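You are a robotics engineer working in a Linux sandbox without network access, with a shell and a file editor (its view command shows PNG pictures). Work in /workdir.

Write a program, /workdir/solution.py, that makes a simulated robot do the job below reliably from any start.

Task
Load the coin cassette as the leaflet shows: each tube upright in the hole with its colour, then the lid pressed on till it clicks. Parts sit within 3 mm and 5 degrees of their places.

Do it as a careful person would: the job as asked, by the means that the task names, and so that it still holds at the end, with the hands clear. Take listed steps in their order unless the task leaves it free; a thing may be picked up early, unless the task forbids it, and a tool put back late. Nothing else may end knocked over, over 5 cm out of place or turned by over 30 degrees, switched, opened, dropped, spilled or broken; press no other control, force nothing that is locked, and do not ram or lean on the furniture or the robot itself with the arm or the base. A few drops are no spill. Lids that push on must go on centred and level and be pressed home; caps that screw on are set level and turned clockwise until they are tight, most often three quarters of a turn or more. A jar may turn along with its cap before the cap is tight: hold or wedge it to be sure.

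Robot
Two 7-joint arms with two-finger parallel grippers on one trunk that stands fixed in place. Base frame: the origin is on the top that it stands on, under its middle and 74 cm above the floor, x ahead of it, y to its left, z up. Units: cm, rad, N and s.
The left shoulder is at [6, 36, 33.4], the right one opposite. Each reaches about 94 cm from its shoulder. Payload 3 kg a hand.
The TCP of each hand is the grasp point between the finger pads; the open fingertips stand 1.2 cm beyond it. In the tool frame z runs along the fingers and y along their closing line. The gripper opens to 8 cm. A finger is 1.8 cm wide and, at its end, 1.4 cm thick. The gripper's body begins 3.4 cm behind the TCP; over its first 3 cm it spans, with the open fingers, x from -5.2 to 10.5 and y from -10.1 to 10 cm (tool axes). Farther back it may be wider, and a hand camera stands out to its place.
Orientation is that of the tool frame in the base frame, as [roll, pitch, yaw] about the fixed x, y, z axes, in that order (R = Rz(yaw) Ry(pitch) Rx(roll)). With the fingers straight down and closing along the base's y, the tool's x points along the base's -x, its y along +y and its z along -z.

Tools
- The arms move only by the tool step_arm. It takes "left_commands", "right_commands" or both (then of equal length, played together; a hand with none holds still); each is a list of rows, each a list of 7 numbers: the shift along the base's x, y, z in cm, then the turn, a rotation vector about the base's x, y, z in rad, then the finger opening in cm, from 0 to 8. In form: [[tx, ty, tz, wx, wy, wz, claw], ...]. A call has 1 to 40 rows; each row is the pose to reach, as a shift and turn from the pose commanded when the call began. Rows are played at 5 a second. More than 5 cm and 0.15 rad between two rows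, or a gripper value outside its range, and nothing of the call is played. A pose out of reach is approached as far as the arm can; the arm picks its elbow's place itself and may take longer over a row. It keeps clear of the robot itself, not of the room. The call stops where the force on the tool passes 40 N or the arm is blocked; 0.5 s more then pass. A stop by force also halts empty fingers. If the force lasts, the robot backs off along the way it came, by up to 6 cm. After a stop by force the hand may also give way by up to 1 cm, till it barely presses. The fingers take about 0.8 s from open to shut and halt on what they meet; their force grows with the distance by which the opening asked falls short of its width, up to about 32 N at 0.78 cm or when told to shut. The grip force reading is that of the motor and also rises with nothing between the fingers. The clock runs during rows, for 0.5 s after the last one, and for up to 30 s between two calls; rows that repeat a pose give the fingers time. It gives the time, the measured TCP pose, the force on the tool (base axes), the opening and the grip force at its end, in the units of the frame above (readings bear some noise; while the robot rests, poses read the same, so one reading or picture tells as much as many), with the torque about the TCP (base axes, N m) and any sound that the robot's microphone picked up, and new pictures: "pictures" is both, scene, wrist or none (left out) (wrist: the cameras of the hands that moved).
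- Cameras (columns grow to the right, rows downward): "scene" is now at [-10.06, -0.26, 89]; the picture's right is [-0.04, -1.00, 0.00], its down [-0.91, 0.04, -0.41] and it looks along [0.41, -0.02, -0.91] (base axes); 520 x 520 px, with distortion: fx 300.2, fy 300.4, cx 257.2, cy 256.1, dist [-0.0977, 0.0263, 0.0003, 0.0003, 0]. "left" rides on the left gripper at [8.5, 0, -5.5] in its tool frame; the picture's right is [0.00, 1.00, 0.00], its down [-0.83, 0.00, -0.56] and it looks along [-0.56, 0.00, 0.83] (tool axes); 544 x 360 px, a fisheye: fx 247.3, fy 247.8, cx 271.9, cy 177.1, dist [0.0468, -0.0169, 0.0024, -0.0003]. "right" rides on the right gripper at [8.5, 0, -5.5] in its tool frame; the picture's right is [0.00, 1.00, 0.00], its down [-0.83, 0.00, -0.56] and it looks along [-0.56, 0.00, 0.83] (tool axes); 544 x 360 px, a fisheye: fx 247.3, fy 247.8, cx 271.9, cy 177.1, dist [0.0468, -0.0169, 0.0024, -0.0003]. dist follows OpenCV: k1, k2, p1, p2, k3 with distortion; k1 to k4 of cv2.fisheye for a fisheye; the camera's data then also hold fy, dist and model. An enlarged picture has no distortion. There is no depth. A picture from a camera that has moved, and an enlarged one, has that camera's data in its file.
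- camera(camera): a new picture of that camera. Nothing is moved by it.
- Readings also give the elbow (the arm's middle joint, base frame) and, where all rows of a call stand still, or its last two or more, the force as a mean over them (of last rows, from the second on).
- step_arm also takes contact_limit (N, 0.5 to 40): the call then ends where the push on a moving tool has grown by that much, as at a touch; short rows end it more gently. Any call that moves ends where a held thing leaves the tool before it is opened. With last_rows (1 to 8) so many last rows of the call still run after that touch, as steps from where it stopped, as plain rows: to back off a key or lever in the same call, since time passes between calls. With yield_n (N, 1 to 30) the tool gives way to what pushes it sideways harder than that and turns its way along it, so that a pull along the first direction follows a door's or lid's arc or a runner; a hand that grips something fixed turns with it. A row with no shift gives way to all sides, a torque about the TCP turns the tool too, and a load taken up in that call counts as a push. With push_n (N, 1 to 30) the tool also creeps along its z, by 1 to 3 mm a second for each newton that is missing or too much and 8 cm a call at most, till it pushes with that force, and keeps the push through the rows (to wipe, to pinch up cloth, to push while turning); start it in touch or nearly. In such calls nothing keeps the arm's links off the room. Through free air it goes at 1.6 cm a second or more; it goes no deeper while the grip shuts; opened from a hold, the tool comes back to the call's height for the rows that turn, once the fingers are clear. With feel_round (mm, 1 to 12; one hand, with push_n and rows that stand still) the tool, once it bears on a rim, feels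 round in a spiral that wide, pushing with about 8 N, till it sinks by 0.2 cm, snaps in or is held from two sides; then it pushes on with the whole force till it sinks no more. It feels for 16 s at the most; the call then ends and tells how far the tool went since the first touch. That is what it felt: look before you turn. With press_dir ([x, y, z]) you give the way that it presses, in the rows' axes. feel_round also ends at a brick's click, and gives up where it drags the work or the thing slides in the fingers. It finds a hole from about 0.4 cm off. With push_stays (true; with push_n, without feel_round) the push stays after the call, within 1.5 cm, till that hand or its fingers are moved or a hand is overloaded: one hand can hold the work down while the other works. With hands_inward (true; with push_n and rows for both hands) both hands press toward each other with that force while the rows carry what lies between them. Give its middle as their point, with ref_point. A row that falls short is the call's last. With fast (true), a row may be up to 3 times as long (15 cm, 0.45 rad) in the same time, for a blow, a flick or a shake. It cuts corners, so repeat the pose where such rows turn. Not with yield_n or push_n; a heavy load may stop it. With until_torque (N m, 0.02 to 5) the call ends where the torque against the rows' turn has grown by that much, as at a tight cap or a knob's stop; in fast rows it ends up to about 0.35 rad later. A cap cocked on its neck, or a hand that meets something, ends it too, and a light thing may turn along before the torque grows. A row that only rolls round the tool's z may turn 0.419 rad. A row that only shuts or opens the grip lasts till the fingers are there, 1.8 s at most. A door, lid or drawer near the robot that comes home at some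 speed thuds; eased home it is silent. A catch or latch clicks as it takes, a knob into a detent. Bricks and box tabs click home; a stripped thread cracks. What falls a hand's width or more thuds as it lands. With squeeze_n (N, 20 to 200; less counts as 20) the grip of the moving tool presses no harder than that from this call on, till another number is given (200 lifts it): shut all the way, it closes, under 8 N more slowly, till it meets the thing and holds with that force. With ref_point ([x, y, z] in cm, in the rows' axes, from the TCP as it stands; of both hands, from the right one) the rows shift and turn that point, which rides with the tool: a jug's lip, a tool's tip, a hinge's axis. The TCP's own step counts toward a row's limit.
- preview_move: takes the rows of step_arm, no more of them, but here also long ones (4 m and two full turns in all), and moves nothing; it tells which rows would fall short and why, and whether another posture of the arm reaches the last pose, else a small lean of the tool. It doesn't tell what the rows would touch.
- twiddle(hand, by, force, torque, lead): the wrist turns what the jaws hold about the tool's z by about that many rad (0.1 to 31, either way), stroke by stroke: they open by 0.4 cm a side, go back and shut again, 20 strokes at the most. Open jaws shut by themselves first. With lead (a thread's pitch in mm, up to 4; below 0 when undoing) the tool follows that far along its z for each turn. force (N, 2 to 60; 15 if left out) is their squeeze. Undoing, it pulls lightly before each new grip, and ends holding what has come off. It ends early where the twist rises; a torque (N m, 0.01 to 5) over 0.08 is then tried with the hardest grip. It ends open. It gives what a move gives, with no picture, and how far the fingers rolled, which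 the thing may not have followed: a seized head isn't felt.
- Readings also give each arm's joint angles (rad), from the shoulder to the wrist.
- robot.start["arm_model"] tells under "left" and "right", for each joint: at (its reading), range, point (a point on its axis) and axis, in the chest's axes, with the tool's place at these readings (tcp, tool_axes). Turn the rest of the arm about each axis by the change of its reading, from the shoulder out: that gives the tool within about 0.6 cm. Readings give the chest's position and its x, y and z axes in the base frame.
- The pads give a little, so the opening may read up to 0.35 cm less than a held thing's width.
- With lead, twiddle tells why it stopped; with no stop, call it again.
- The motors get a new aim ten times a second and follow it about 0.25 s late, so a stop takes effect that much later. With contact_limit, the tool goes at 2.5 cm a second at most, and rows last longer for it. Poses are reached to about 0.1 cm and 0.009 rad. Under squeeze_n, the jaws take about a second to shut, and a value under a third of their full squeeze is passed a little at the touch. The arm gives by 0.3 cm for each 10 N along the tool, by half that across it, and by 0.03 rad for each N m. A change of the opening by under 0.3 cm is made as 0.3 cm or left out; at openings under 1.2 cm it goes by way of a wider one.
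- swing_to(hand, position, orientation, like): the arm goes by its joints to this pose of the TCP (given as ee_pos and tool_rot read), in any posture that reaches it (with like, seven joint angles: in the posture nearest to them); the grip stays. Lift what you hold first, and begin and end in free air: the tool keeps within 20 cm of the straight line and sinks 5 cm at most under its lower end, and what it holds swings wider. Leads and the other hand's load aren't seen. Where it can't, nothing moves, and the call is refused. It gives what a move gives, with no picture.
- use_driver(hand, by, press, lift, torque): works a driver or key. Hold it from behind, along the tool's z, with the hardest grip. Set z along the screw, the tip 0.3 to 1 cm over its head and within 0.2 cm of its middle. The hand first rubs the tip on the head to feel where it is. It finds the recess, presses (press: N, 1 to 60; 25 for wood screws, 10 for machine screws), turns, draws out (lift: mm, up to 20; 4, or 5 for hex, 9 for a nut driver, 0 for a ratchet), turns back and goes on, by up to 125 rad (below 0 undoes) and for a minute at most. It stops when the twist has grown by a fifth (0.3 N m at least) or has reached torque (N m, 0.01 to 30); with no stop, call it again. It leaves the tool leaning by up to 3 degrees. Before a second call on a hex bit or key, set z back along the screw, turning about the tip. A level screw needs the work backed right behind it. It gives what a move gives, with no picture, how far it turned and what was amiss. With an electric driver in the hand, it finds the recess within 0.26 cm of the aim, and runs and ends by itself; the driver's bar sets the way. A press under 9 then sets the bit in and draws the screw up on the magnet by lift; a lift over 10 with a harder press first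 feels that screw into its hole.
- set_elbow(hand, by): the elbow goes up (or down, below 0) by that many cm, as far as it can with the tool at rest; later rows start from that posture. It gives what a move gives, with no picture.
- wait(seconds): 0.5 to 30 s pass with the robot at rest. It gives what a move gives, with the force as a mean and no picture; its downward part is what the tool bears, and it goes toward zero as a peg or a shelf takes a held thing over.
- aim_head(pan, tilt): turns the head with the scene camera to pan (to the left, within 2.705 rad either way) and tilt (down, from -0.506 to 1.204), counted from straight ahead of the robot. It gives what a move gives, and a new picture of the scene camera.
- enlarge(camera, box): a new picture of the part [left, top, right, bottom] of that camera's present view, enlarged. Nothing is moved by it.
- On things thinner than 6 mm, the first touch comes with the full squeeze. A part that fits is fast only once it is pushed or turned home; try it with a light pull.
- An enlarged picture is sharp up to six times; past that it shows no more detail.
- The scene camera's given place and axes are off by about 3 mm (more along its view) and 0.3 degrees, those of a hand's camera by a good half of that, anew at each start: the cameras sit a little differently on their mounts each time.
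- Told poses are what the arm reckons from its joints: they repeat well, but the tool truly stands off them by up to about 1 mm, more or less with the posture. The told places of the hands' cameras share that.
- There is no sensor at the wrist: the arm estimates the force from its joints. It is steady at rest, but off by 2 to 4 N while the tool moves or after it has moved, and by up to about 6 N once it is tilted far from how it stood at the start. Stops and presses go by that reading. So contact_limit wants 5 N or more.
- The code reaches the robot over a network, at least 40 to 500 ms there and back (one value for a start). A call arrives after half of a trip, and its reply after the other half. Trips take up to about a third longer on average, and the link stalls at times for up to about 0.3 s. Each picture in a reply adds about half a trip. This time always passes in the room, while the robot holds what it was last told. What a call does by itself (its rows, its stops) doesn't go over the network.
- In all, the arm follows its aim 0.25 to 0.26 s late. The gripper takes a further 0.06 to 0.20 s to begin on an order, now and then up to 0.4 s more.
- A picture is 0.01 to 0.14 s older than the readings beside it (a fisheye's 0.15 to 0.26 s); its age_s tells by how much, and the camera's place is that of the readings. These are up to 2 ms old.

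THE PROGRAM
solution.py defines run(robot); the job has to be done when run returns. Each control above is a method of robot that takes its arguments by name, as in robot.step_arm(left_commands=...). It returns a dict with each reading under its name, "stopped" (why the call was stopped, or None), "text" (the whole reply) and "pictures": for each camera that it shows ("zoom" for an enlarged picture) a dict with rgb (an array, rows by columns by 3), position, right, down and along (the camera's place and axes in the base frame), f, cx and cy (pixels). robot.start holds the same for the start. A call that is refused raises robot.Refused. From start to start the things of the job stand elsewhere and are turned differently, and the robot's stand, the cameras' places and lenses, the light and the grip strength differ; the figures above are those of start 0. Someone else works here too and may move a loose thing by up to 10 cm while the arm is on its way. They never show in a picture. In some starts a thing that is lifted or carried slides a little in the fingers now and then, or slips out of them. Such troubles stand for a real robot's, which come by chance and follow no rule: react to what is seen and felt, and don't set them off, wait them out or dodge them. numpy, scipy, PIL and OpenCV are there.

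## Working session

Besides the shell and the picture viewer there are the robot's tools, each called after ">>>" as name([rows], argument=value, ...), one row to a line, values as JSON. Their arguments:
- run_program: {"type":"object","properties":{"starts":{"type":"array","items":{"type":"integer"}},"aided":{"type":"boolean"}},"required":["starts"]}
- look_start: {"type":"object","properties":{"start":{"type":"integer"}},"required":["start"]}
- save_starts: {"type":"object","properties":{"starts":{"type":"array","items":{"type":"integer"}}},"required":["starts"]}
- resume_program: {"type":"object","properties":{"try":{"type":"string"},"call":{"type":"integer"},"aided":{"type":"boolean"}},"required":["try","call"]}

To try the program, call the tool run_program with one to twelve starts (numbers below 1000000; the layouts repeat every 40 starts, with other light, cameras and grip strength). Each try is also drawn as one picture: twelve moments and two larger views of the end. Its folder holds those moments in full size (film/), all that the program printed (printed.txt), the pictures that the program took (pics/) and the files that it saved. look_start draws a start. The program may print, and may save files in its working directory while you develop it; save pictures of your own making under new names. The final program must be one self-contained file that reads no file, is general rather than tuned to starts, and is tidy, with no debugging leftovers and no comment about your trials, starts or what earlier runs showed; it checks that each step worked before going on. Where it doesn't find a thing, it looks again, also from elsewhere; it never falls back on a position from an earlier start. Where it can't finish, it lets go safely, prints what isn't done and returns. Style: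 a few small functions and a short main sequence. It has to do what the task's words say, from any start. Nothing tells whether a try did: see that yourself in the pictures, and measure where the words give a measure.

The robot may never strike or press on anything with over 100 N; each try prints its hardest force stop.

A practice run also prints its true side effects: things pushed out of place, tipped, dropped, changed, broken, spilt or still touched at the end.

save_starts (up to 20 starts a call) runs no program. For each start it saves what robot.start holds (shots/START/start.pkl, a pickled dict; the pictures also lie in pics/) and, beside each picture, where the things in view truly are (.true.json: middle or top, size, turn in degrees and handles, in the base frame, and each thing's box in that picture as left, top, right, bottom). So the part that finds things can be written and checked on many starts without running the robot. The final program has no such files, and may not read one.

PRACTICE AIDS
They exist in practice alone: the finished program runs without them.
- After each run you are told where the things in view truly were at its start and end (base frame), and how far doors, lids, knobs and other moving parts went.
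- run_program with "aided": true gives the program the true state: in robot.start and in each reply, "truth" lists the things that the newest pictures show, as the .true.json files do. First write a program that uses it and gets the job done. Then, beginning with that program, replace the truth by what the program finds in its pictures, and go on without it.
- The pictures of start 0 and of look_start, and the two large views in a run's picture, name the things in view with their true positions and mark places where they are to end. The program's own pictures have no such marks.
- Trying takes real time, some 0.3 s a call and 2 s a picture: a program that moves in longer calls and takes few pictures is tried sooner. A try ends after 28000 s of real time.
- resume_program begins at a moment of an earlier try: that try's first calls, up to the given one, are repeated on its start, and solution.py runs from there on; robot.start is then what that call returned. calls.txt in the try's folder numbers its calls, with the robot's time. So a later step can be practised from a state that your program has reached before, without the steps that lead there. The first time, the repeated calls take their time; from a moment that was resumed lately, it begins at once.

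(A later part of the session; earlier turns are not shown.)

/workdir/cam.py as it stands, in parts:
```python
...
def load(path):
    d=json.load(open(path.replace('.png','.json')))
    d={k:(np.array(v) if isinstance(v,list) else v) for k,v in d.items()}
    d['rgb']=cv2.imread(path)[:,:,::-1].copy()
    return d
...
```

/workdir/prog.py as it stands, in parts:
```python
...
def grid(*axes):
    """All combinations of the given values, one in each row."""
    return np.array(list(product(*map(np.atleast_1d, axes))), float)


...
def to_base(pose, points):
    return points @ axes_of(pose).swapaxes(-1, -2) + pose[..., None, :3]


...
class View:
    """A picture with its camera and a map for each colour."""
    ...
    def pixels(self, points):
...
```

View /workdir/runs/022_start14/film.png

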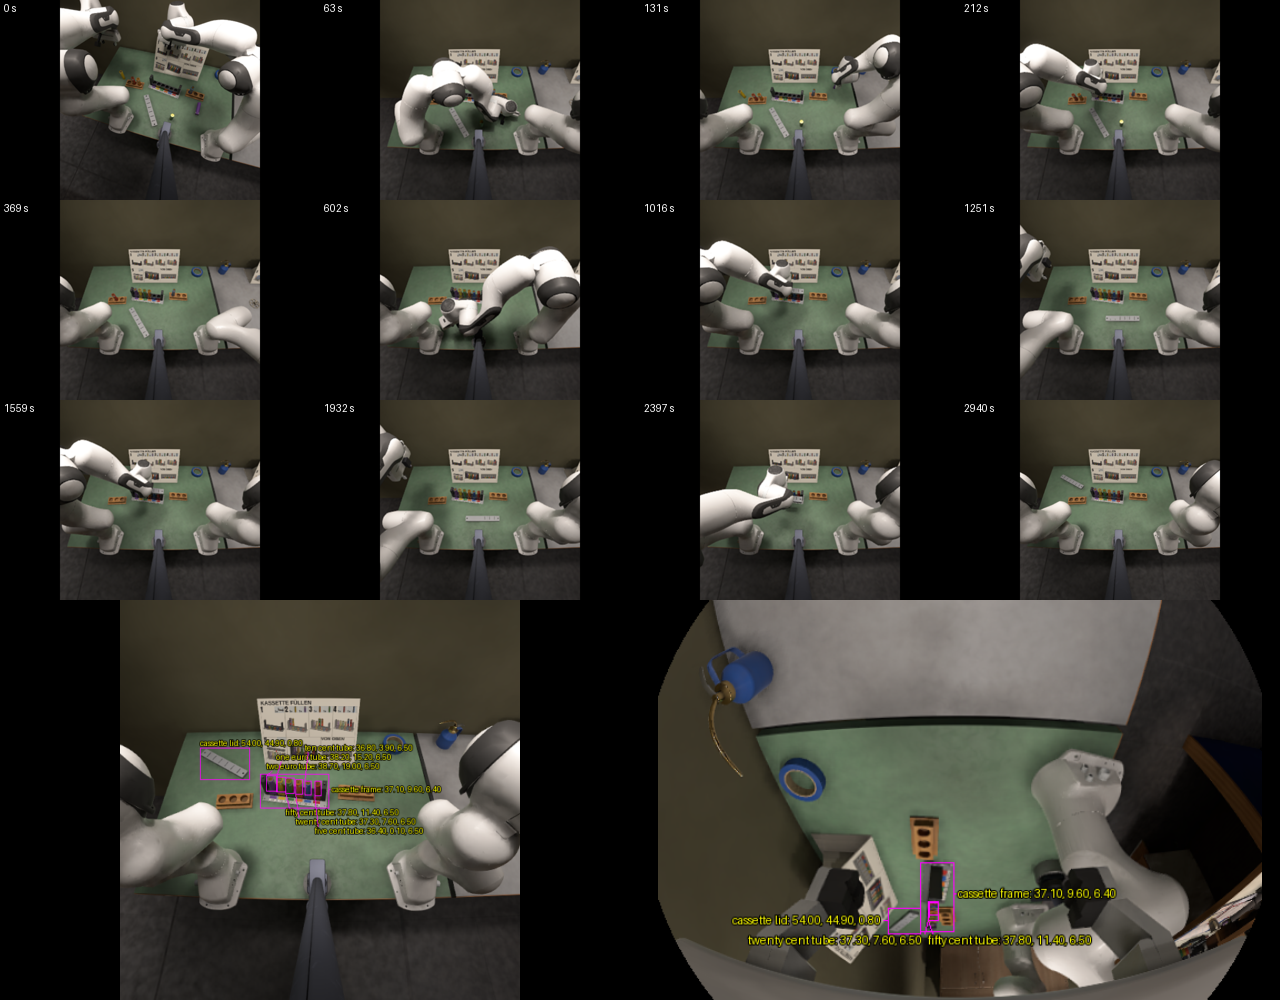

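```bash
cd /workdir && for f in runs/0{1,2}*/log.txt; do if grep -q -E "snap|click" $f; then echo "== $f"; grep -B3 -E "snap|click" $f | grep -E "step|lid" | sed -E 's/stopped in row ([0-9]*) \([a-z]* hand\): the force on the tool changed by as much as was asked; the/STOP\1/' | cut -c1-170; fi; done 2>/dev/null | tail -150; cat src/z_dbg.py
```

```text
== runs/013_start11/log.txt
[186 324s]   fit lid [0.0, 0.0, -0.7, 0.0, 0.0, 0.0] -> [-0.09, -0.002, -0.832, -0.0, 0.008, 0.002] q [0.64, 0.64] col 0.48
[191 332s]   step left {'contact_limit': 8} [41.56, -0.19, 13.46] F [-1.0, 1.1, 1.7] w 4.18 STOP19  
[192 337s]   step left {'contact_limit': 25} [41.55, -0.23, 13.33] F [-0.3, -0.4, 0.2] w 4.18 STOP20  snap
== runs/013_start2/log.txt
[190 338s]   fit lid [0.0, 0.0, -0.7, 0.0, 0.0, 0.0] -> [0.024, 0.258, -1.024, 0.0, 0.002, -0.001] q [0.67, 0.67] col 0.44
[195 347s]   step left {'contact_limit': 8} [37.69, 2.25, 13.46] F [-0.2, 1.3, 5.9] w 4.17  
[196 354s]   step left {'contact_limit': 25} [37.7, 2.21, 12.86] F [-0.1, -1.8, 0.8] w 4.19 STOP31  snap
== runs/016_start14/log.txt
[636 1213s]   fit lid [0.0, 0.0, -0.7, 0.0, 0.0, 0.0] -> [0.074, -0.107, -0.491, -0.0, 0.007, 0.002] q [0.8, 0.8, 0.44] col 0.49
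[640 1222s]   step right {'contact_limit': 8} [37.53, 9.3, 13.43] F [0.2, -1.2, 0.0] w 4.18 STOP21 
[641 1226s]   step right {'contact_limit': 22} [37.51, 9.28, 13.33] F [-0.7, -1.6, -0.3] w 4.18 STOP18 snap
== runs/016_start25/log.txt
[322 749s]   fit lid [0.0, 0.0, -0.7, 0.0, 0.0, 0.0] -> [-0.058, 0.241, -0.687, 0.0, 0.007, -0.0] q [0.74, 0.74, 0.44] col 0.44
[326 760s]   step left {'contact_limit': 8} [39.34, -7.33, 13.48] F [0.8, 0.7, 4.3] w 4.16 STOP21  
[327 766s]   step left {'contact_limit': 22} [39.33, -7.34, 13.34] F [1.7, 0.1, -1.1] w 4.16 STOP22  snap
== runs/017_start1/log.txt
[381 1362s]   fit lid [0.0, 0.0, -0.7, 0.0, 0.0, 0.0] -> [-0.011, 0.138, -0.732, 0.001, -0.002, 0.003] q [0.71, 0.69, 0.38] col 0.50
[385 1374s]   step right {'contact_limit': 8} [40.44, -9.37, 13.95] F [1.8, 2.0, -1.9] w 4.17 STOP20 
[386 1384s]   step right {'push_n': 10, 'feel_round': 3, 'press_dir': [0, 0, -1]} [40.25, -9.32, 13.37] F [5.4, 3.6, -6.5] w 4.17 stopped in row 3 (right hand): it sank a
== runs/017_start12/log.txt
[457 1690s]   fit lid [0.0, 0.0, -0.7, 0.0, 0.0, 0.0] -> [-0.122, 0.028, -0.965, 0.001, -0.006, -0.0] q [0.61, 0.7, 0.7] col 0.49
[461 1704s]   step right {'contact_limit': 8} [37.58, 10.34, 13.49] F [3.9, 0.6, 5.4] w 4.15  
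[462 1712s]   step right {'contact_limit': 22} [37.63, 10.36, 13.36] F [4.2, -0.1, 1.7] w 4.15 STOP21 snap
== runs/017_start15/log.txt
[358 1224s]   fit lid [0.0, 0.0, -0.7, 0.0, 0.0, 0.0] -> [-0.046, 0.039, -0.485, 0.0, -0.001, 0.003] q [0.72, 0.75, 0.45] col 0.25
[362 1237s]   step left {'contact_limit': 8} [38.11, -11.49, 13.83] F [-3.4, -2.6, 1.6] w 4.18 STOP20  
[363 1256s]   step left {'push_n': 10, 'feel_round': 3, 'press_dir': [0, 0, -1]} [38.37, -11.63, 13.43] F [-5.2, 0.1, 1.7] w 4.18 stopped in row 3 (left hand): it sank an
[364 1264s]   step left {'contact_limit': 22} [38.35, -11.62, 13.29] F [-5.9, 0.5, 2.1] w 4.18 STOP19  snap
== runs/017_start16/log.txt
[403 1540s]   fit lid [0.0, 0.0, -0.7, 0.0, 0.0, 0.0] -> [-0.07, 0.131, -0.919, -0.0, 0.003, 0.0] q [0.7, 0.7, 0.68] col 0.39
[407 1552s]   step left {'contact_limit': 8} [34.58, -17.07, 13.49] F [-0.8, 0.3, 1.9] w 4.16 STOP21  
[408 1558s]   step left {'contact_limit': 22} [34.63, -17.04, 13.37] F [-0.2, 1.2, 0.9] w 4.16 STOP20  snap
== runs/017_start3/log.txt
[415 1608s]   fit lid [0.0, 0.0, -0.7, 0.0, 0.0, 0.0] -> [0.028, 0.178, -0.929, 0.0, 0.002, -0.004] q [0.71, 0.71, 0.71] col 0.44
[419 1622s]   step left {'contact_limit': 8} [34.21, -7.35, 13.52] F [4.1, 0.8, 4.0] w 4.14  
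[420 1628s]   step left {'contact_limit': 22} [34.24, -7.33, 13.38] F [3.5, 1.2, 2.9] w 4.14 STOP14  snap
== runs/017_start9/log.txt
[558 2016s]   fit lid [0.0, 0.0, -0.7, 0.0, 0.0, 0.0] -> [-0.024, -0.175, -0.862, -0.0, -0.001, -0.0] q [0.39, 0.7, 0.69] col 0.54
[562 2025s]   step right {'contact_limit': 8} [41.3, -0.9, 13.83] F [-2.4, 1.3, 1.2] w 4.14 STOP20 
[563 2033s]   step right {'push_n': 10, 'feel_round': 3, 'press_dir': [0, 0, -1]} [41.25, -0.94, 13.82] F [-2.2, 3.4, 0.7] w 4.14 stopped in row 3 (right hand): it sank a
[564 2038s]   step right {'contact_limit': 22} [41.23, -0.88, 13.69] F [-0.9, 1.1, 0.4] w 4.14 STOP18 snap
== runs/022_start0/log.txt
[742 2395s]   fit lid [0.0, 0.0, -0.7, 0.0, 0.0, 0.0] -> [0.024, -0.001, -0.97, -0.0, 0.003, -0.002] q [0.68, 0.68, 0.68] col 0.40
[746 2408s]   step left {'contact_limit': 8} [40.54, -1.14, 13.48] F [-0.3, 0.0, 1.8] w 4.16 STOP21  
[747 2414s]   step left {'contact_limit': 22} [40.58, -1.11, 13.38] F [-0.7, 0.3, -0.4] w 4.16 STOP16  snap
== runs/022_start10/log.txt
[620 2505s]   fit lid [0.0, 0.0, -0.7, 0.0, 0.0, 0.0] -> [-0.078, -0.027, -0.412, -0.0, 0.008, -0.004] q [0.44, 0.79, 0.3] col 0.44
[624 2515s]   step left {'contact_limit': 8} [25.49, -6.48, 14.07] F [-0.3, -0.5, -1.2] w 4.16 STOP17  
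[625 2530s]   step left {'push_n': 10, 'press_dir': [0, 0, -1], 'feel_round': 3} [25.25, -6.47, 13.27] F [0.5, -2.6, -0.5] w 4.16 stopped in row 6 (left hand): it sank an
[626 2537s]   step left {'contact_limit': 22} [25.26, -6.48, 13.14] F [0.1, -0.7, 0.0] w 4.16 STOP19  snap
== runs/022_start17/log.txt
[515 1984s]   fit lid [0.0, 0.0, -0.7, 0.0, 0.0, 0.0] -> [-0.065, 0.091, -0.668, -0.0, 0.003, 0.002] q [0.65, 0.73, 0.68] col 0.35
[519 1994s]   step left {'contact_limit': 8} [45.15, 2.69, 13.55] F [-1.7, 0.1, 5.7] w 4.14  
[520 2000s]   step left {'contact_limit': 22} [45.12, 2.73, 13.42] F [-0.9, 0.0, 1.6] w 4.14 STOP19  snap
== runs/022_start4/log.txt
[578 2294s]   fit lid [-0.102, -0.069, -0.777, 0.0, -0.006, 0.004] -> [-0.131, -0.007, -0.911, 0.001, -0.005, 0.007] q [0.71, 0.74, 0.71] col 0.54
[582 2305s]   step right {'contact_limit': 8} [32.44, -9.05, 13.64] F [0.1, 1.0, 0.6] w 4.15 STOP21 
[583 2311s]   step right {'contact_limit': 22} [32.41, -9.01, 13.5] F [-1.5, 0.6, 2.8] w 4.15 STOP15 snap


# ---- development hooks
import time as _t, pickle as _pk
np.set_printoptions(precision=2, suppress=True, linewidth=200)
_LOG = open('log.txt', 'w'); _N = [0]; _T0 = _t.time()
def _log(*a):
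    print(f'[{_N[0]} {_t.time()-_T0:.0f}s]', *a, file=_LOG, flush=True)
class _Spy:
    def __init__(s, r): s._r = r; s.start = r.start; s.Refused = r.Refused
    def __getattr__(s, n):
        def f(**k):
            _N[0] += 1
            r = getattr(s._r, n)(**k)
            if n == 'step_arm':
                h = 'left' if 'left_commands' in k else 'right'
                o = {a: b for a, b in k.items() if 'commands' not in a}
                if o or r['stopped'] or r.get('heard'):
                    _log('  step', h, o, r[h + '_ee_pos'], 'F', r[h + '_force'], 'w', r[h + '_width'], (r['stopped'] or '')[:90], r.get('heard') or '')
            if n in ('set_elbow', 'swing_to'): _log('  ' + n, k['hand'], round(k.get('by', 0), 1), r[k['hand'] + '_elbow'], np.round(r[k['hand'] + '_joint angles'], 1).tolist(), (r['stopped'] or '')[:90])
            if n == 'preview_move' and 'every row is in reach' not in r['text']: _log('  preview', r['text'][:160])
            return r
        return f
_fit = fit_edges; _Q = []
def fit_edges(*a):
    r = _fit(*a); _Q.append(r); return r
_measure = measure
def measure(view, name, guesses, doubt, slack, others):
    del _Q[:]; p = guess = guesses[0]
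    try:
        p = _measure(view, name, guesses, doubt, slack, others); return p
    finally:
        b = max(_Q[2::3], key=lambda f: f[1])
        _log('  fit', name, guess.round(3).tolist(), '->', b[0].round(3).tolist(), 'q', [round(float(f[1]), 2) for f in _Q[2::3]], 'col %.2f' % likeness([view], name, b[0][None])[0])
        _pk.dump((view.picture, view.eye, view.axes, name, guess, doubt, slack, others, b[0]), open(f'fit_{_N[0]:03d}_{name}.pkl', 'wb'))
_keep = Scene.keep
def keep(s, name, pose, score, least):
    s.__dict__.setdefault('txt', []).append(f'{name} {score:.2f} ({pose[0]:.1f},{pose[1]:.1f},{pose[2]:.1f} p{np.degrees(pose[4]):.0f} y{np.degrees(pose[5]):.0f})'); _keep(s, name, pose, score, least)
Scene.keep = keep
_sinit = Scene.__init__
def sinit(s, *a):
    _sinit(s, *a); _log('SURVEY', len(s.views), '; '.join(s.txt), s.seated, 'wall', s.things.get('wall', [0])[0]); _pk.dump([v.picture for v in s.views], open(f'views_{_N[0]:03d}.pkl', 'wb'))
    _pk.dump((s.things, s.bare(grid(np.arange(-10, 80.1, 1), np.arange(-70, 70.1, 1))[None])[0].reshape(91, 141), s.seated), open(f'scene_{_N[0]:03d}.pkl', 'wb'))
Scene.__init__ = sinit
_plan = plan
def plan(arms, scene, name):
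    p = _plan(arms, scene, name); _log('PLAN', p.name, p.arm.side, 'there', *p.there, 'grip', p.grip, 'top %.0f' % max(c[2] for c in p.onward), 'SEAT STAND LAY DRAG'.split()[p.kind], p.end[[0, 1, 5]] if p.kind else ''); _log('  carry', *p.onward); return p
_vote = coin_vote
def coin_vote(*a):
    v = _vote(*a); _log('  vote', a[1], round(v, 2)); return v
_ri = Retry.__init__
def _rinit(s, *a): _ri(s, *a); _log('RETRY', *a)
Retry.__init__ = _rinit
_run = run
def run(robot): _run(_Spy(robot)); _log('END')
```

```bash
cd /workdir; sed -n '430,445p' runs/022_start14/calls.txt | cut -c1-400
```

```text
430 822.4 s step_arm
431 824.3 s step_arm
432 824.5 s enlarge
433 825.7 s enlarge
434 828.4 s step_arm
435 830.3 s step_arm
436 831.9 s step_arm
437 837.0 s step_arm
438 841.0 s step_arm
439 842.9 s step_arm
440 844.8 s step_arm
441 846.7 s step_arm
442 846.9 s enlarge
443 848.2 s enlarge
444 850.9 s step_arm
445 852.8 s step_arm
```

```bash
cd /workdir && cat tile.py; cat > pk.py <<'E'
import sys, pickle, cv2, numpy as np
ims=[]
for f in sys.argv[2:]:
    d=pickle.load(open(f,'rb')); im=d[0]['rgb'].copy()
    s=640/max(im.shape[:2]); im=cv2.resize(im,None,fx=s,fy=s,interpolation=cv2.INTER_AREA)
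    c=np.zeros((max(im.shape[0],440),640,3),np.uint8); c[:im.shape[0],:im.shape[1]]=im
    cv2.putText(c,f.split('/',1)[1],(5,15),0,.5,(255,255,0),1); ims.append(c)
h=max(i.shape[0] for i in ims); ims=[np.pad(i,((0,h-i.shape[0]),(0,0),(0,0))) for i in ims]
n=int(sys.argv[1])
while len(ims)%n: ims.append(ims[0]*0)
cv2.imwrite('v/a.png',np.vstack([np.hstack(ims[i:i+n]) for i in range(0,len(ims),n)])[...,::-1])
E
python pk.py 2 runs/022_start14/fit_{338,378,414,424}_lid.pkl
```

```text
import sys,cv2,numpy as np
def tile(files,out,cols=3,scale=1.0):
    ims=[cv2.imread(f) if isinstance(f,str) else f for f in files]
    h=max(i.shape[0] for i in ims); w=max(i.shape[1] for i in ims)
    rows=(len(ims)+cols-1)//cols
    M=np.zeros((rows*h,cols*w,3),np.uint8)
    for k,i in enumerate(ims):
        M[k//cols*h:k//cols*h+i.shape[0],k%cols*w:k%cols*w+i.shape[1]]=i
        if isinstance(files[k],str): cv2.putText(M,files[k].split('/')[-1][:-4],(k%cols*w+3,k//cols*h+12),0,0.4,(0,255,255),1)
    if scale!=1: M=cv2.resize(M,None,fx=scale,fy=scale,interpolation=cv2.INTER_AREA if scale<1 else cv2.INTER_CUBIC)
    cv2.imwrite(out,M)
if __name__=='__main__':
    tile(sys.argv[4:],sys.argv[1],int(sys.argv[2]),float(sys.argv[3]))
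```

View /workdir/v/a.png

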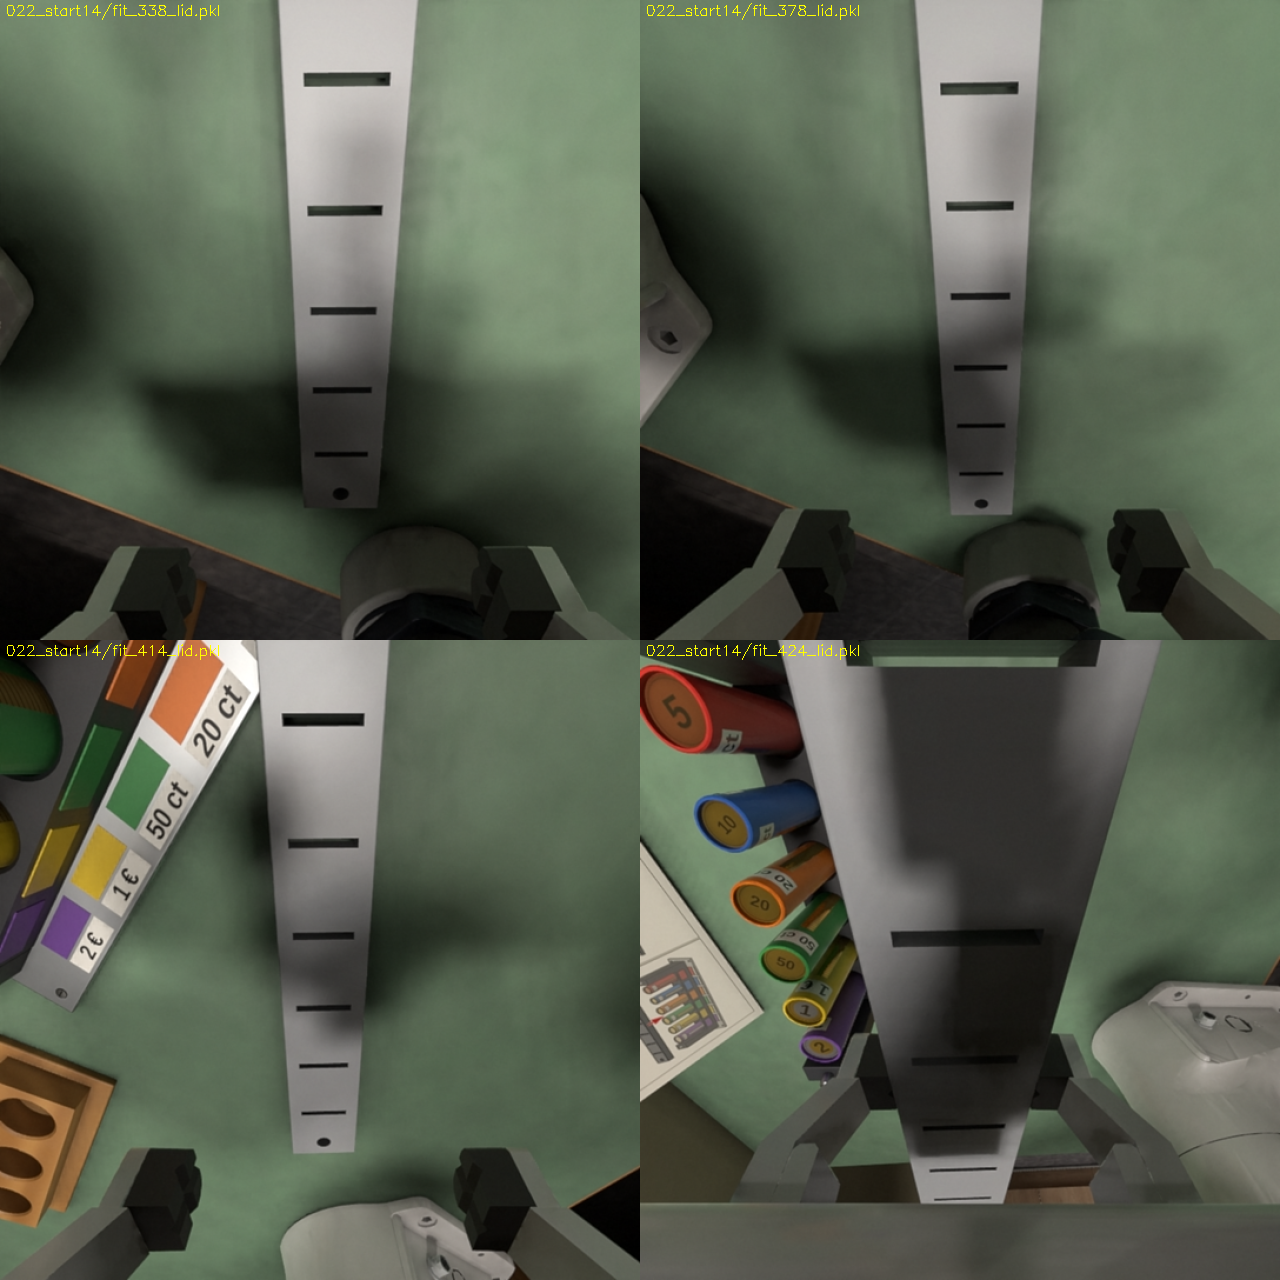

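```bash
cd /workdir && cat build.sh; sed -n '330,346p;376,415p' runs/022_start14/calls.txt | tr '\n' ';'; cp solution.py /tmp/sol_keep.py; cat > solution.py <<'E'
def run(robot):
    r = robot.camera(camera='scene')
    for t in r['truth']:
        if 'lid' in t['name'] or 'frame' in t['name']: print(t)
E
```

```text
#!/bin/sh
cat src/a_*.py src/b_*.py src/c_*.py src/d_*.py src/e_*.py src/f_*.py > prog.py
if [ "$1" = clean ]; then cp prog.py solution.py; else cat prog.py src/z_dbg.py $1 > solution.py; fi
python -c "import ast;ast.parse(open('solution.py').read())" && wc -l prog.py
330 587.6 s preview_move;331 589.6 s preview_move;332 589.9 s preview_move;333 590.2 s preview_move;334 594.1 s step_arm;335 598.9 s step_arm;336 600.6 s step_arm;337 602.0 s set_elbow;338 602.3 s enlarge;339 603.4 s preview_move;340 605.8 s step_arm;341 611.8 s step_arm;342 613.5 s step_arm;343 613.8 s preview_move;344 615.4 s step_arm;345 617.3 s step_arm;346 617.6 s preview_move;376 693.6 s step_arm;377 695.1 s set_elbow;378 695.3 s enlarge;379 696.6 s preview_move;380 698.2 s step_arm;381 704.1 s step_arm;382 706.4 s step_arm;383 706.7 s preview_move;384 708.4 s step_arm;385 712.9 s step_arm;386 714.9 s step_arm;387 715.2 s preview_move;388 716.7 s step_arm;389 721.0 s step_arm;390 723.8 s step_arm;391 725.3 s step_arm;392 725.5 s enlarge;393 725.9 s enlarge;394 726.2 s enlarge;395 726.5 s enlarge;396 730.0 s step_arm;397 730.2 s camera;398 732.8 s step_arm;399 733.0 s camera;400 735.9 s step_arm;401 739.4 s step_arm;402 739.6 s camera;403 742.3 s step_arm;404 742.5 s camera;405 745.2 s step_arm;406 775.2 s preview_move;407 775.5 s preview_move;408 776.0 s preview_move;409 776.3 s preview_move;410 776.6 s preview_move;411 782.1 s step_arm;412 783.8 s step_arm;413 785.5 s set_elbow;414 785.7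 s enlarge;415 787.0 s preview_move;
```

>>> resume_program(try="022_start14", call=405, aided=true)

```text
start 14: the program ran to its end; ended at 745 s after 1 calls; force stops 0; side effects: none; picture: runs/023_start14/film.png
truly, at the start (base frame, cm): cassette frame middle [37.1, 9.6, 6.4], turned -97.0 degrees; two euro tube middle [26.6, -21.3, 1.4], turned 87.0 degrees; one euro tube middle [37.7, 48.5, 5.3], turned -116.0 degrees; fifty cent tube middle [13.0, -2.0, 5.3], turned 46.0 degrees; twenty cent tube middle [34.4, 31.5, 6.0], turned -59.0 degrees; ten cent tube middle [38.8, -12.3, 6.0], turned -103.0 degrees; five cent tube middle [34.1, 36.3, 6.0], turned -70.0 degrees; cassette lid middle [15.3, 15.9, 0.8], turned 33.0 degrees; leaflet middle [62.6, 3.9, 13.3], turned -90.0 degrees; tube stand middle [34.1, 36.3, 1.4], turned -87.0 degrees; tube stand middle [38.4, -17.1, 1.4], turned -94.0 degrees
truly, at the end (base frame, cm): cassette frame middle [37.1, 9.6, 6.4], turned -97.0 degrees; two euro tube middle [38.7, 19.0, 6.5], turned -161.0 degrees; one euro tube middle [38.2, 15.2, 6.5], turned 147.0 degrees; fifty cent tube middle [37.8, 11.4, 6.5], turned 143.0 degrees; twenty cent tube middle [37.3, 7.6, 6.5], turned 144.0 degrees; ten cent tube middle [36.8, 3.9, 6.5], turned -155.0 degrees; five cent tube middle [36.4, 0.1, 6.5], turned -167.0 degrees; cassette lid middle [24.7, 13.9, 1.2], turned -56.0 degrees
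{'name': 'cassette frame', 'centre': [37.1, 9.6, 6.4], 'size': [28.0, 8.8, 12.8], 'yaw': -97.0, 'tilt': 0, 'foot_top_z': [0.0, 12.9]}
{'name': 'cassette lid', 'centre': [24.7, 13.9, 1.2], 'size': [26.8, 4.2, 1.6], 'yaw': -56.0, 'tilt': 178, 'foot_top_z': [0.0, 2.5]}
```

```bash
cd /workdir && cp /tmp/sol_keep.py solution.py
python - <<'E'
import pickle,cv2,numpy as np, glob
import prog as P
out=[]
for f in ['runs/022_start14/fit_378_lid.pkl','runs/022_start14/fit_414_lid.pkl','runs/022_start14/fit_495_lid.pkl','runs/022_start14/fit_568_lid.pkl']:
    d=pickle.load(open(f,'rb')); print(d[0]['rgb'].shape, d[0]['f'], d[-1])
    v=P.View(d[0]); pose=d[-1]
    xs=np.arange(-15,15,.025); ys=np.arange(-3,3,.025)
    pts=P.to_base(pose,P.grid(xs,ys,.8))
    px=v.project(pts) if hasattr(v,'project') else None
    if px is None: print([m for m in dir(v) if m[0]!='_']); break
    px=np.asarray(px[0] if isinstance(px,tuple) else px)[...,:2].reshape(len(xs),len(ys),2).astype(np.float32)
    out.append(cv2.remap(d[0]['rgb'],px[...,0],px[...,1],cv2.INTER_CUBIC).transpose(1,0,2))
cv2.imwrite('v/a.png',np.vstack(out)[...,::-1])
E
sed -n 1,75p src/b_see.py
```

```text
(544, 544, 3) 332.6 [15.04501161 15.27168159  0.96689736  0.          0.          6.91540086]
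['axes', 'colour', 'eye', 'ignoring', 'maps', 'picture', 'pixels', 'sample', 'tint', 'within']


# ---------------------------------------------------------------- seeing

TABLE = grid(np.arange(-4, 76, 1.25), np.arange(-65, 66, 1.25))


class View:
    """A picture with its camera and a map for each colour."""

    def __init__(self, picture):
        self.picture = picture
        self.eye = np.array(picture['position'], float)
        self.axes = np.array([picture[k] for k in ('right', 'down', 'along')], float)
        rgb = cv2.GaussianBlur(picture['rgb'].astype(np.float32), (0, 0), .7) + 1
        hue, saturation, value = cv2.split(cv2.cvtColor(rgb, cv2.COLOR_RGB2HSV))
        mat = (abs(hue - 108) < 35) & (abs(saturation - .24) < .12) & (value > 30)
        rgb *= (.8, 1, .77) / np.median(rgb[mat], 0) if mat.mean() > .02 else 1 / np.median(rgb)
        self.tint = np.log(rgb) - np.log(rgb).mean(2, keepdims=True)
        hsv = cv2.cvtColor(rgb, cv2.COLOR_RGB2HSV)
        hsv[..., 0] = (hsv[..., 0] + 30) % 360 - 30
        self.maps = {name: cv2.GaussianBlur(
            np.float32(cv2.inRange(hsv, np.float32(c[::2]), np.float32(c[1::2])) > 0), (0, 0), 1)
            for name, c in COLOURS.items()}

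    def within(self, pose):
        """The same view, in the axes of this pose."""
        view = copy(self)
        view.eye, view.axes = to_local(pose, self.eye), self.axes @ axes_of(pose)
        return view

    def ignoring(self, parts):
        """The same view without these colours, each within the outline of its points."""
        view = copy(self)
        view.maps = dict(self.maps)
        for name, points in parts.items():
            view.maps[name] = cv2.fillConvexPoly(self.maps[name].copy(), cv2.convexHull(np.int32(self.pixels(points))), 0)
        return view

    def pixels(self, points):
        p = self.picture
        x, y, z = np.moveaxis(np.float32((points - self.eye) @ self.axes.T), -1, 0)
        k1, k2 = np.float32(p['dist'][:2]) if p.get('model') in ('fisheye', 'radial') else (0, 0)
        off = np.hypot(x, y) + 1e-6
        r = np.arctan2(off, z) if p.get('model') == 'fisheye' else off / np.maximum(z, 1)
        scale = r * (1 + r * r * (k1 + k2 * r * r)) / off
        return np.stack([p['f'] * scale * x + p['cx'], p.get('fy', p['f']) * scale * y + p['cy']], -1)

    def sample(self, image, points):
        """The image's values at an array of rows of points."""
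        return cv2.remap(image, np.float32(self.pixels(points)), None, cv2.INTER_LINEAR)

    def colour(self, name, points):
        return self.sample(self.maps[name], points)


def likeness(views, name, poses):
    """How much the pictures look like the thing at each pose: up to about 1 for each view."""
    score, axes = np.zeros(len(poses)), axes_of(poses)
    for view in views:
        if name in TUBES:
            side = unit(np.cross(view.eye - poses[:, :3], axes[..., 2]))
            axes = np.stack([side, np.cross(axes[..., 2], side), axes[..., 2]], -1)
        for colour, weight, points in LOOKS[name]:
            found = view.colour(colour, points.reshape(-1, 3) @ axes.swapaxes(1, 2) + poses[:, None, :3])
            score += weight * found.reshape(len(poses), len(points), -1).max(2).mean(1)
    return score


def climb(score, guess, spread, rounds=10):
    """Cross-entropy search for the best pose near the guess. Gives it and its score."""
    rng, pose, steps = np.random.default_rng(0), guess, np.diag(spread)
    for _ in range(rounds):
        trials = pose + rng.normal(size=(250, len(steps))) @ steps
        strain = (((trials - guess) / (spread + 1e-9)) ** 2).sum(1)Traceback (most recent call last):
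  File "<stdin>", line 13, in <module>
    return _nx.concatenate(arrs, 0, dtype=dtype, casting=casting)
           ~~~~~~~~~~~~~~~^^^^^^^^^^^^^^^^^^^^^^^^^^^^^^^^^^^^^^^
ValueError: need at least one array to concatenate
```

```bash
cd /workdir && cat > lidrect.py <<'E'
import pickle,cv2,numpy as np, glob, sys
import prog as P
out=[]
for f in sys.argv[1:]:
    d=pickle.load(open(f,'rb')); print(d[0]['rgb'].shape, d[0]['f'], d[-1].round(2))
    v=P.View(d[0]); v.eye, v.axes = d[1], d[2]; pose=d[-1]
    xs=np.arange(-15,15,.025); ys=np.arange(-3,3,.025)
    pts=P.to_base(pose,P.grid(xs,ys,.8))
    px=v.pixels(pts).reshape(len(xs),len(ys),2).astype(np.float32)
    out.append(cv2.remap(d[0]['rgb'],px[...,0],px[...,1],cv2.INTER_CUBIC).transpose(1,0,2))
cv2.imwrite('v/a.png',np.vstack(out)[...,::-1])
E
python lidrect.py runs/022_start14/fit_{378,414,495,568}_lid.pkl; sed -n 75,200p src/b_see.py
```

```text
(544, 544, 3) 332.6 [15.05 15.27  0.97  0.    0.    6.92]
(544, 544, 3) 332.6 [24.69 13.63  1.15  0.    0.    5.3 ]
(544, 544, 3) 332.4 [17.88 -2.57  0.7   0.    0.    1.57]
(544, 544, 3) 333.5 [54.06 44.73  0.67  0.    0.    4.19]
        strain = (((trials - guess) / (spread + 1e-9)) ** 2).sum(1)
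        best = trials[np.argsort(score(trials) - .005 * strain)[-25:]]
        pose, steps = best.mean(0), (best - pose) / 5
    return pose, score(pose[None])[0]


def free_likeness(views, name, taken, poses):
    """The likeness, much lowered where the pose is inside one of the things already found."""
    core = grid(0, 0, (-4.2, 0, 4.2) if name in TUBES else 0)
    return likeness(views, name, poses) - 5 * (gap(taken, to_base(poses, core)).min(1) < .7)


def search(views, name, taken, height=0., pitch=0., turns=24, play=0.):
    """The best free pose for a thing at this height and pitch, give or take its play, and its score."""
    score = partial(free_likeness, views, name, taken)
    colour, _, points = LOOKS[name][0]
    cells = np.c_[TABLE, np.full(len(TABLE), height + points[..., 2].mean())]
    hits = sum(view.colour(colour, cells[None])[0] for view in views)
    seeds = TABLE[hits >= min(.3, np.sort(hits)[-4])][:5000] if turns > 1 else TABLE
    poses = pose_at(*seeds.T[..., None], height, 0, pitch, np.arange(turns) * 2 * np.pi / turns).reshape(-1, 6)
    first = np.concatenate([score(part) for part in np.array_split(poses, len(poses) // 4000 + 1)])
    spread = pose_at(.7, .7, yaw=.08 * (turns > 1)) + play
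    return best_of(climb(score, poses[k], spread, 8) for k in np.argsort(first)[-4:])


def best_of(found):
    return max(found, key=lambda pose_score: pose_score[1])


def fit_edges(view, name, pose, spread, blur, others):
    """The nearby pose at which the thing's edges lie on the picture's, and the share that do."""
    lines = edges(name, to_local(pose, view.eye))
    points = to_base(pose, lines[:, :3])
    pixels = view.pixels(points)
    sight = points[:, None] + (view.eye - points)[:, None] * np.linspace(.015, .8, 60)[:, None]
    image = cv2.GaussianBlur(np.sqrt(np.float32(view.picture['rgb'])), (0, 0), blur)
    shown = (gap({**others, name: pose}, sight).min(1) > -.08) & (abs(pixels / image.shape[1::-1] - .5) < .48).all(1)
    if shown.sum() < 30:
        return pose, 0
    along = unit(view.pixels(to_base(pose, lines[:, :3] + .05 * lines[:, 3:])) - pixels)[shown]
    slopes = [cv2.Sobel(image, -1, *order) for order in ((1, 0), (0, 1))]
    steepest = cv2.dilate(np.sqrt((slopes[0] ** 2 + slopes[1] ** 2).sum(2)), np.ones((int(6 * blur),) * 2))
    slopes = [slope / (cv2.GaussianBlur(steepest, (0, 0), blur)[..., None] + .6 / blur) for slope in slopes]

    def score(poses):
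        right, down = (view.sample(slope, to_base(poses, lines[shown, :3])) for slope in slopes)
        return np.linalg.norm(right * along[:, 1:] - down * along[:, :1], axis=2).mean(1)

    return climb(score, pose, spread, 16)


def measure(view, name, guesses, doubt, slack, others):
    """A thing's pose in a close picture: by colour within doubt, then by edges, also within slack."""
    rough, score = climb(partial(likeness, [view], name), guesses[0], doubt)
    fits = []
    for pose in (rough, *guesses):
        for spread, blur in ((doubt / 2, 4), (doubt / 4 + slack, 2), (doubt / 8 + slack / 2, 1.3)):
            pose, quality = fit_edges(view, name, pose, spread, blur, others)
        fits.append((pose, quality))
    pose, quality = best_of(fits)
    if score < .3 or quality < .35:
        raise Retry(f'{name}: not where it was expected')
    return pose


def enlarged(robot, camera, lens, points):
    """A view, enlarged to hold these points of the lens's view."""
    size = np.array(lens.picture['rgb'].shape[1::-1])
    pixels = lens.pixels(points).clip(0, size)
    half = np.clip(np.ptp(pixels, axis=0).max() / 2 + 12, 45, size.min() / 2)
    middle = np.clip((pixels.min(0) + pixels.max(0)) / 2, half, size - half)
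    return View(robot.enlarge(camera=camera, box=np.r_[middle - half, middle + half].tolist())['pictures']['zoom'])
```

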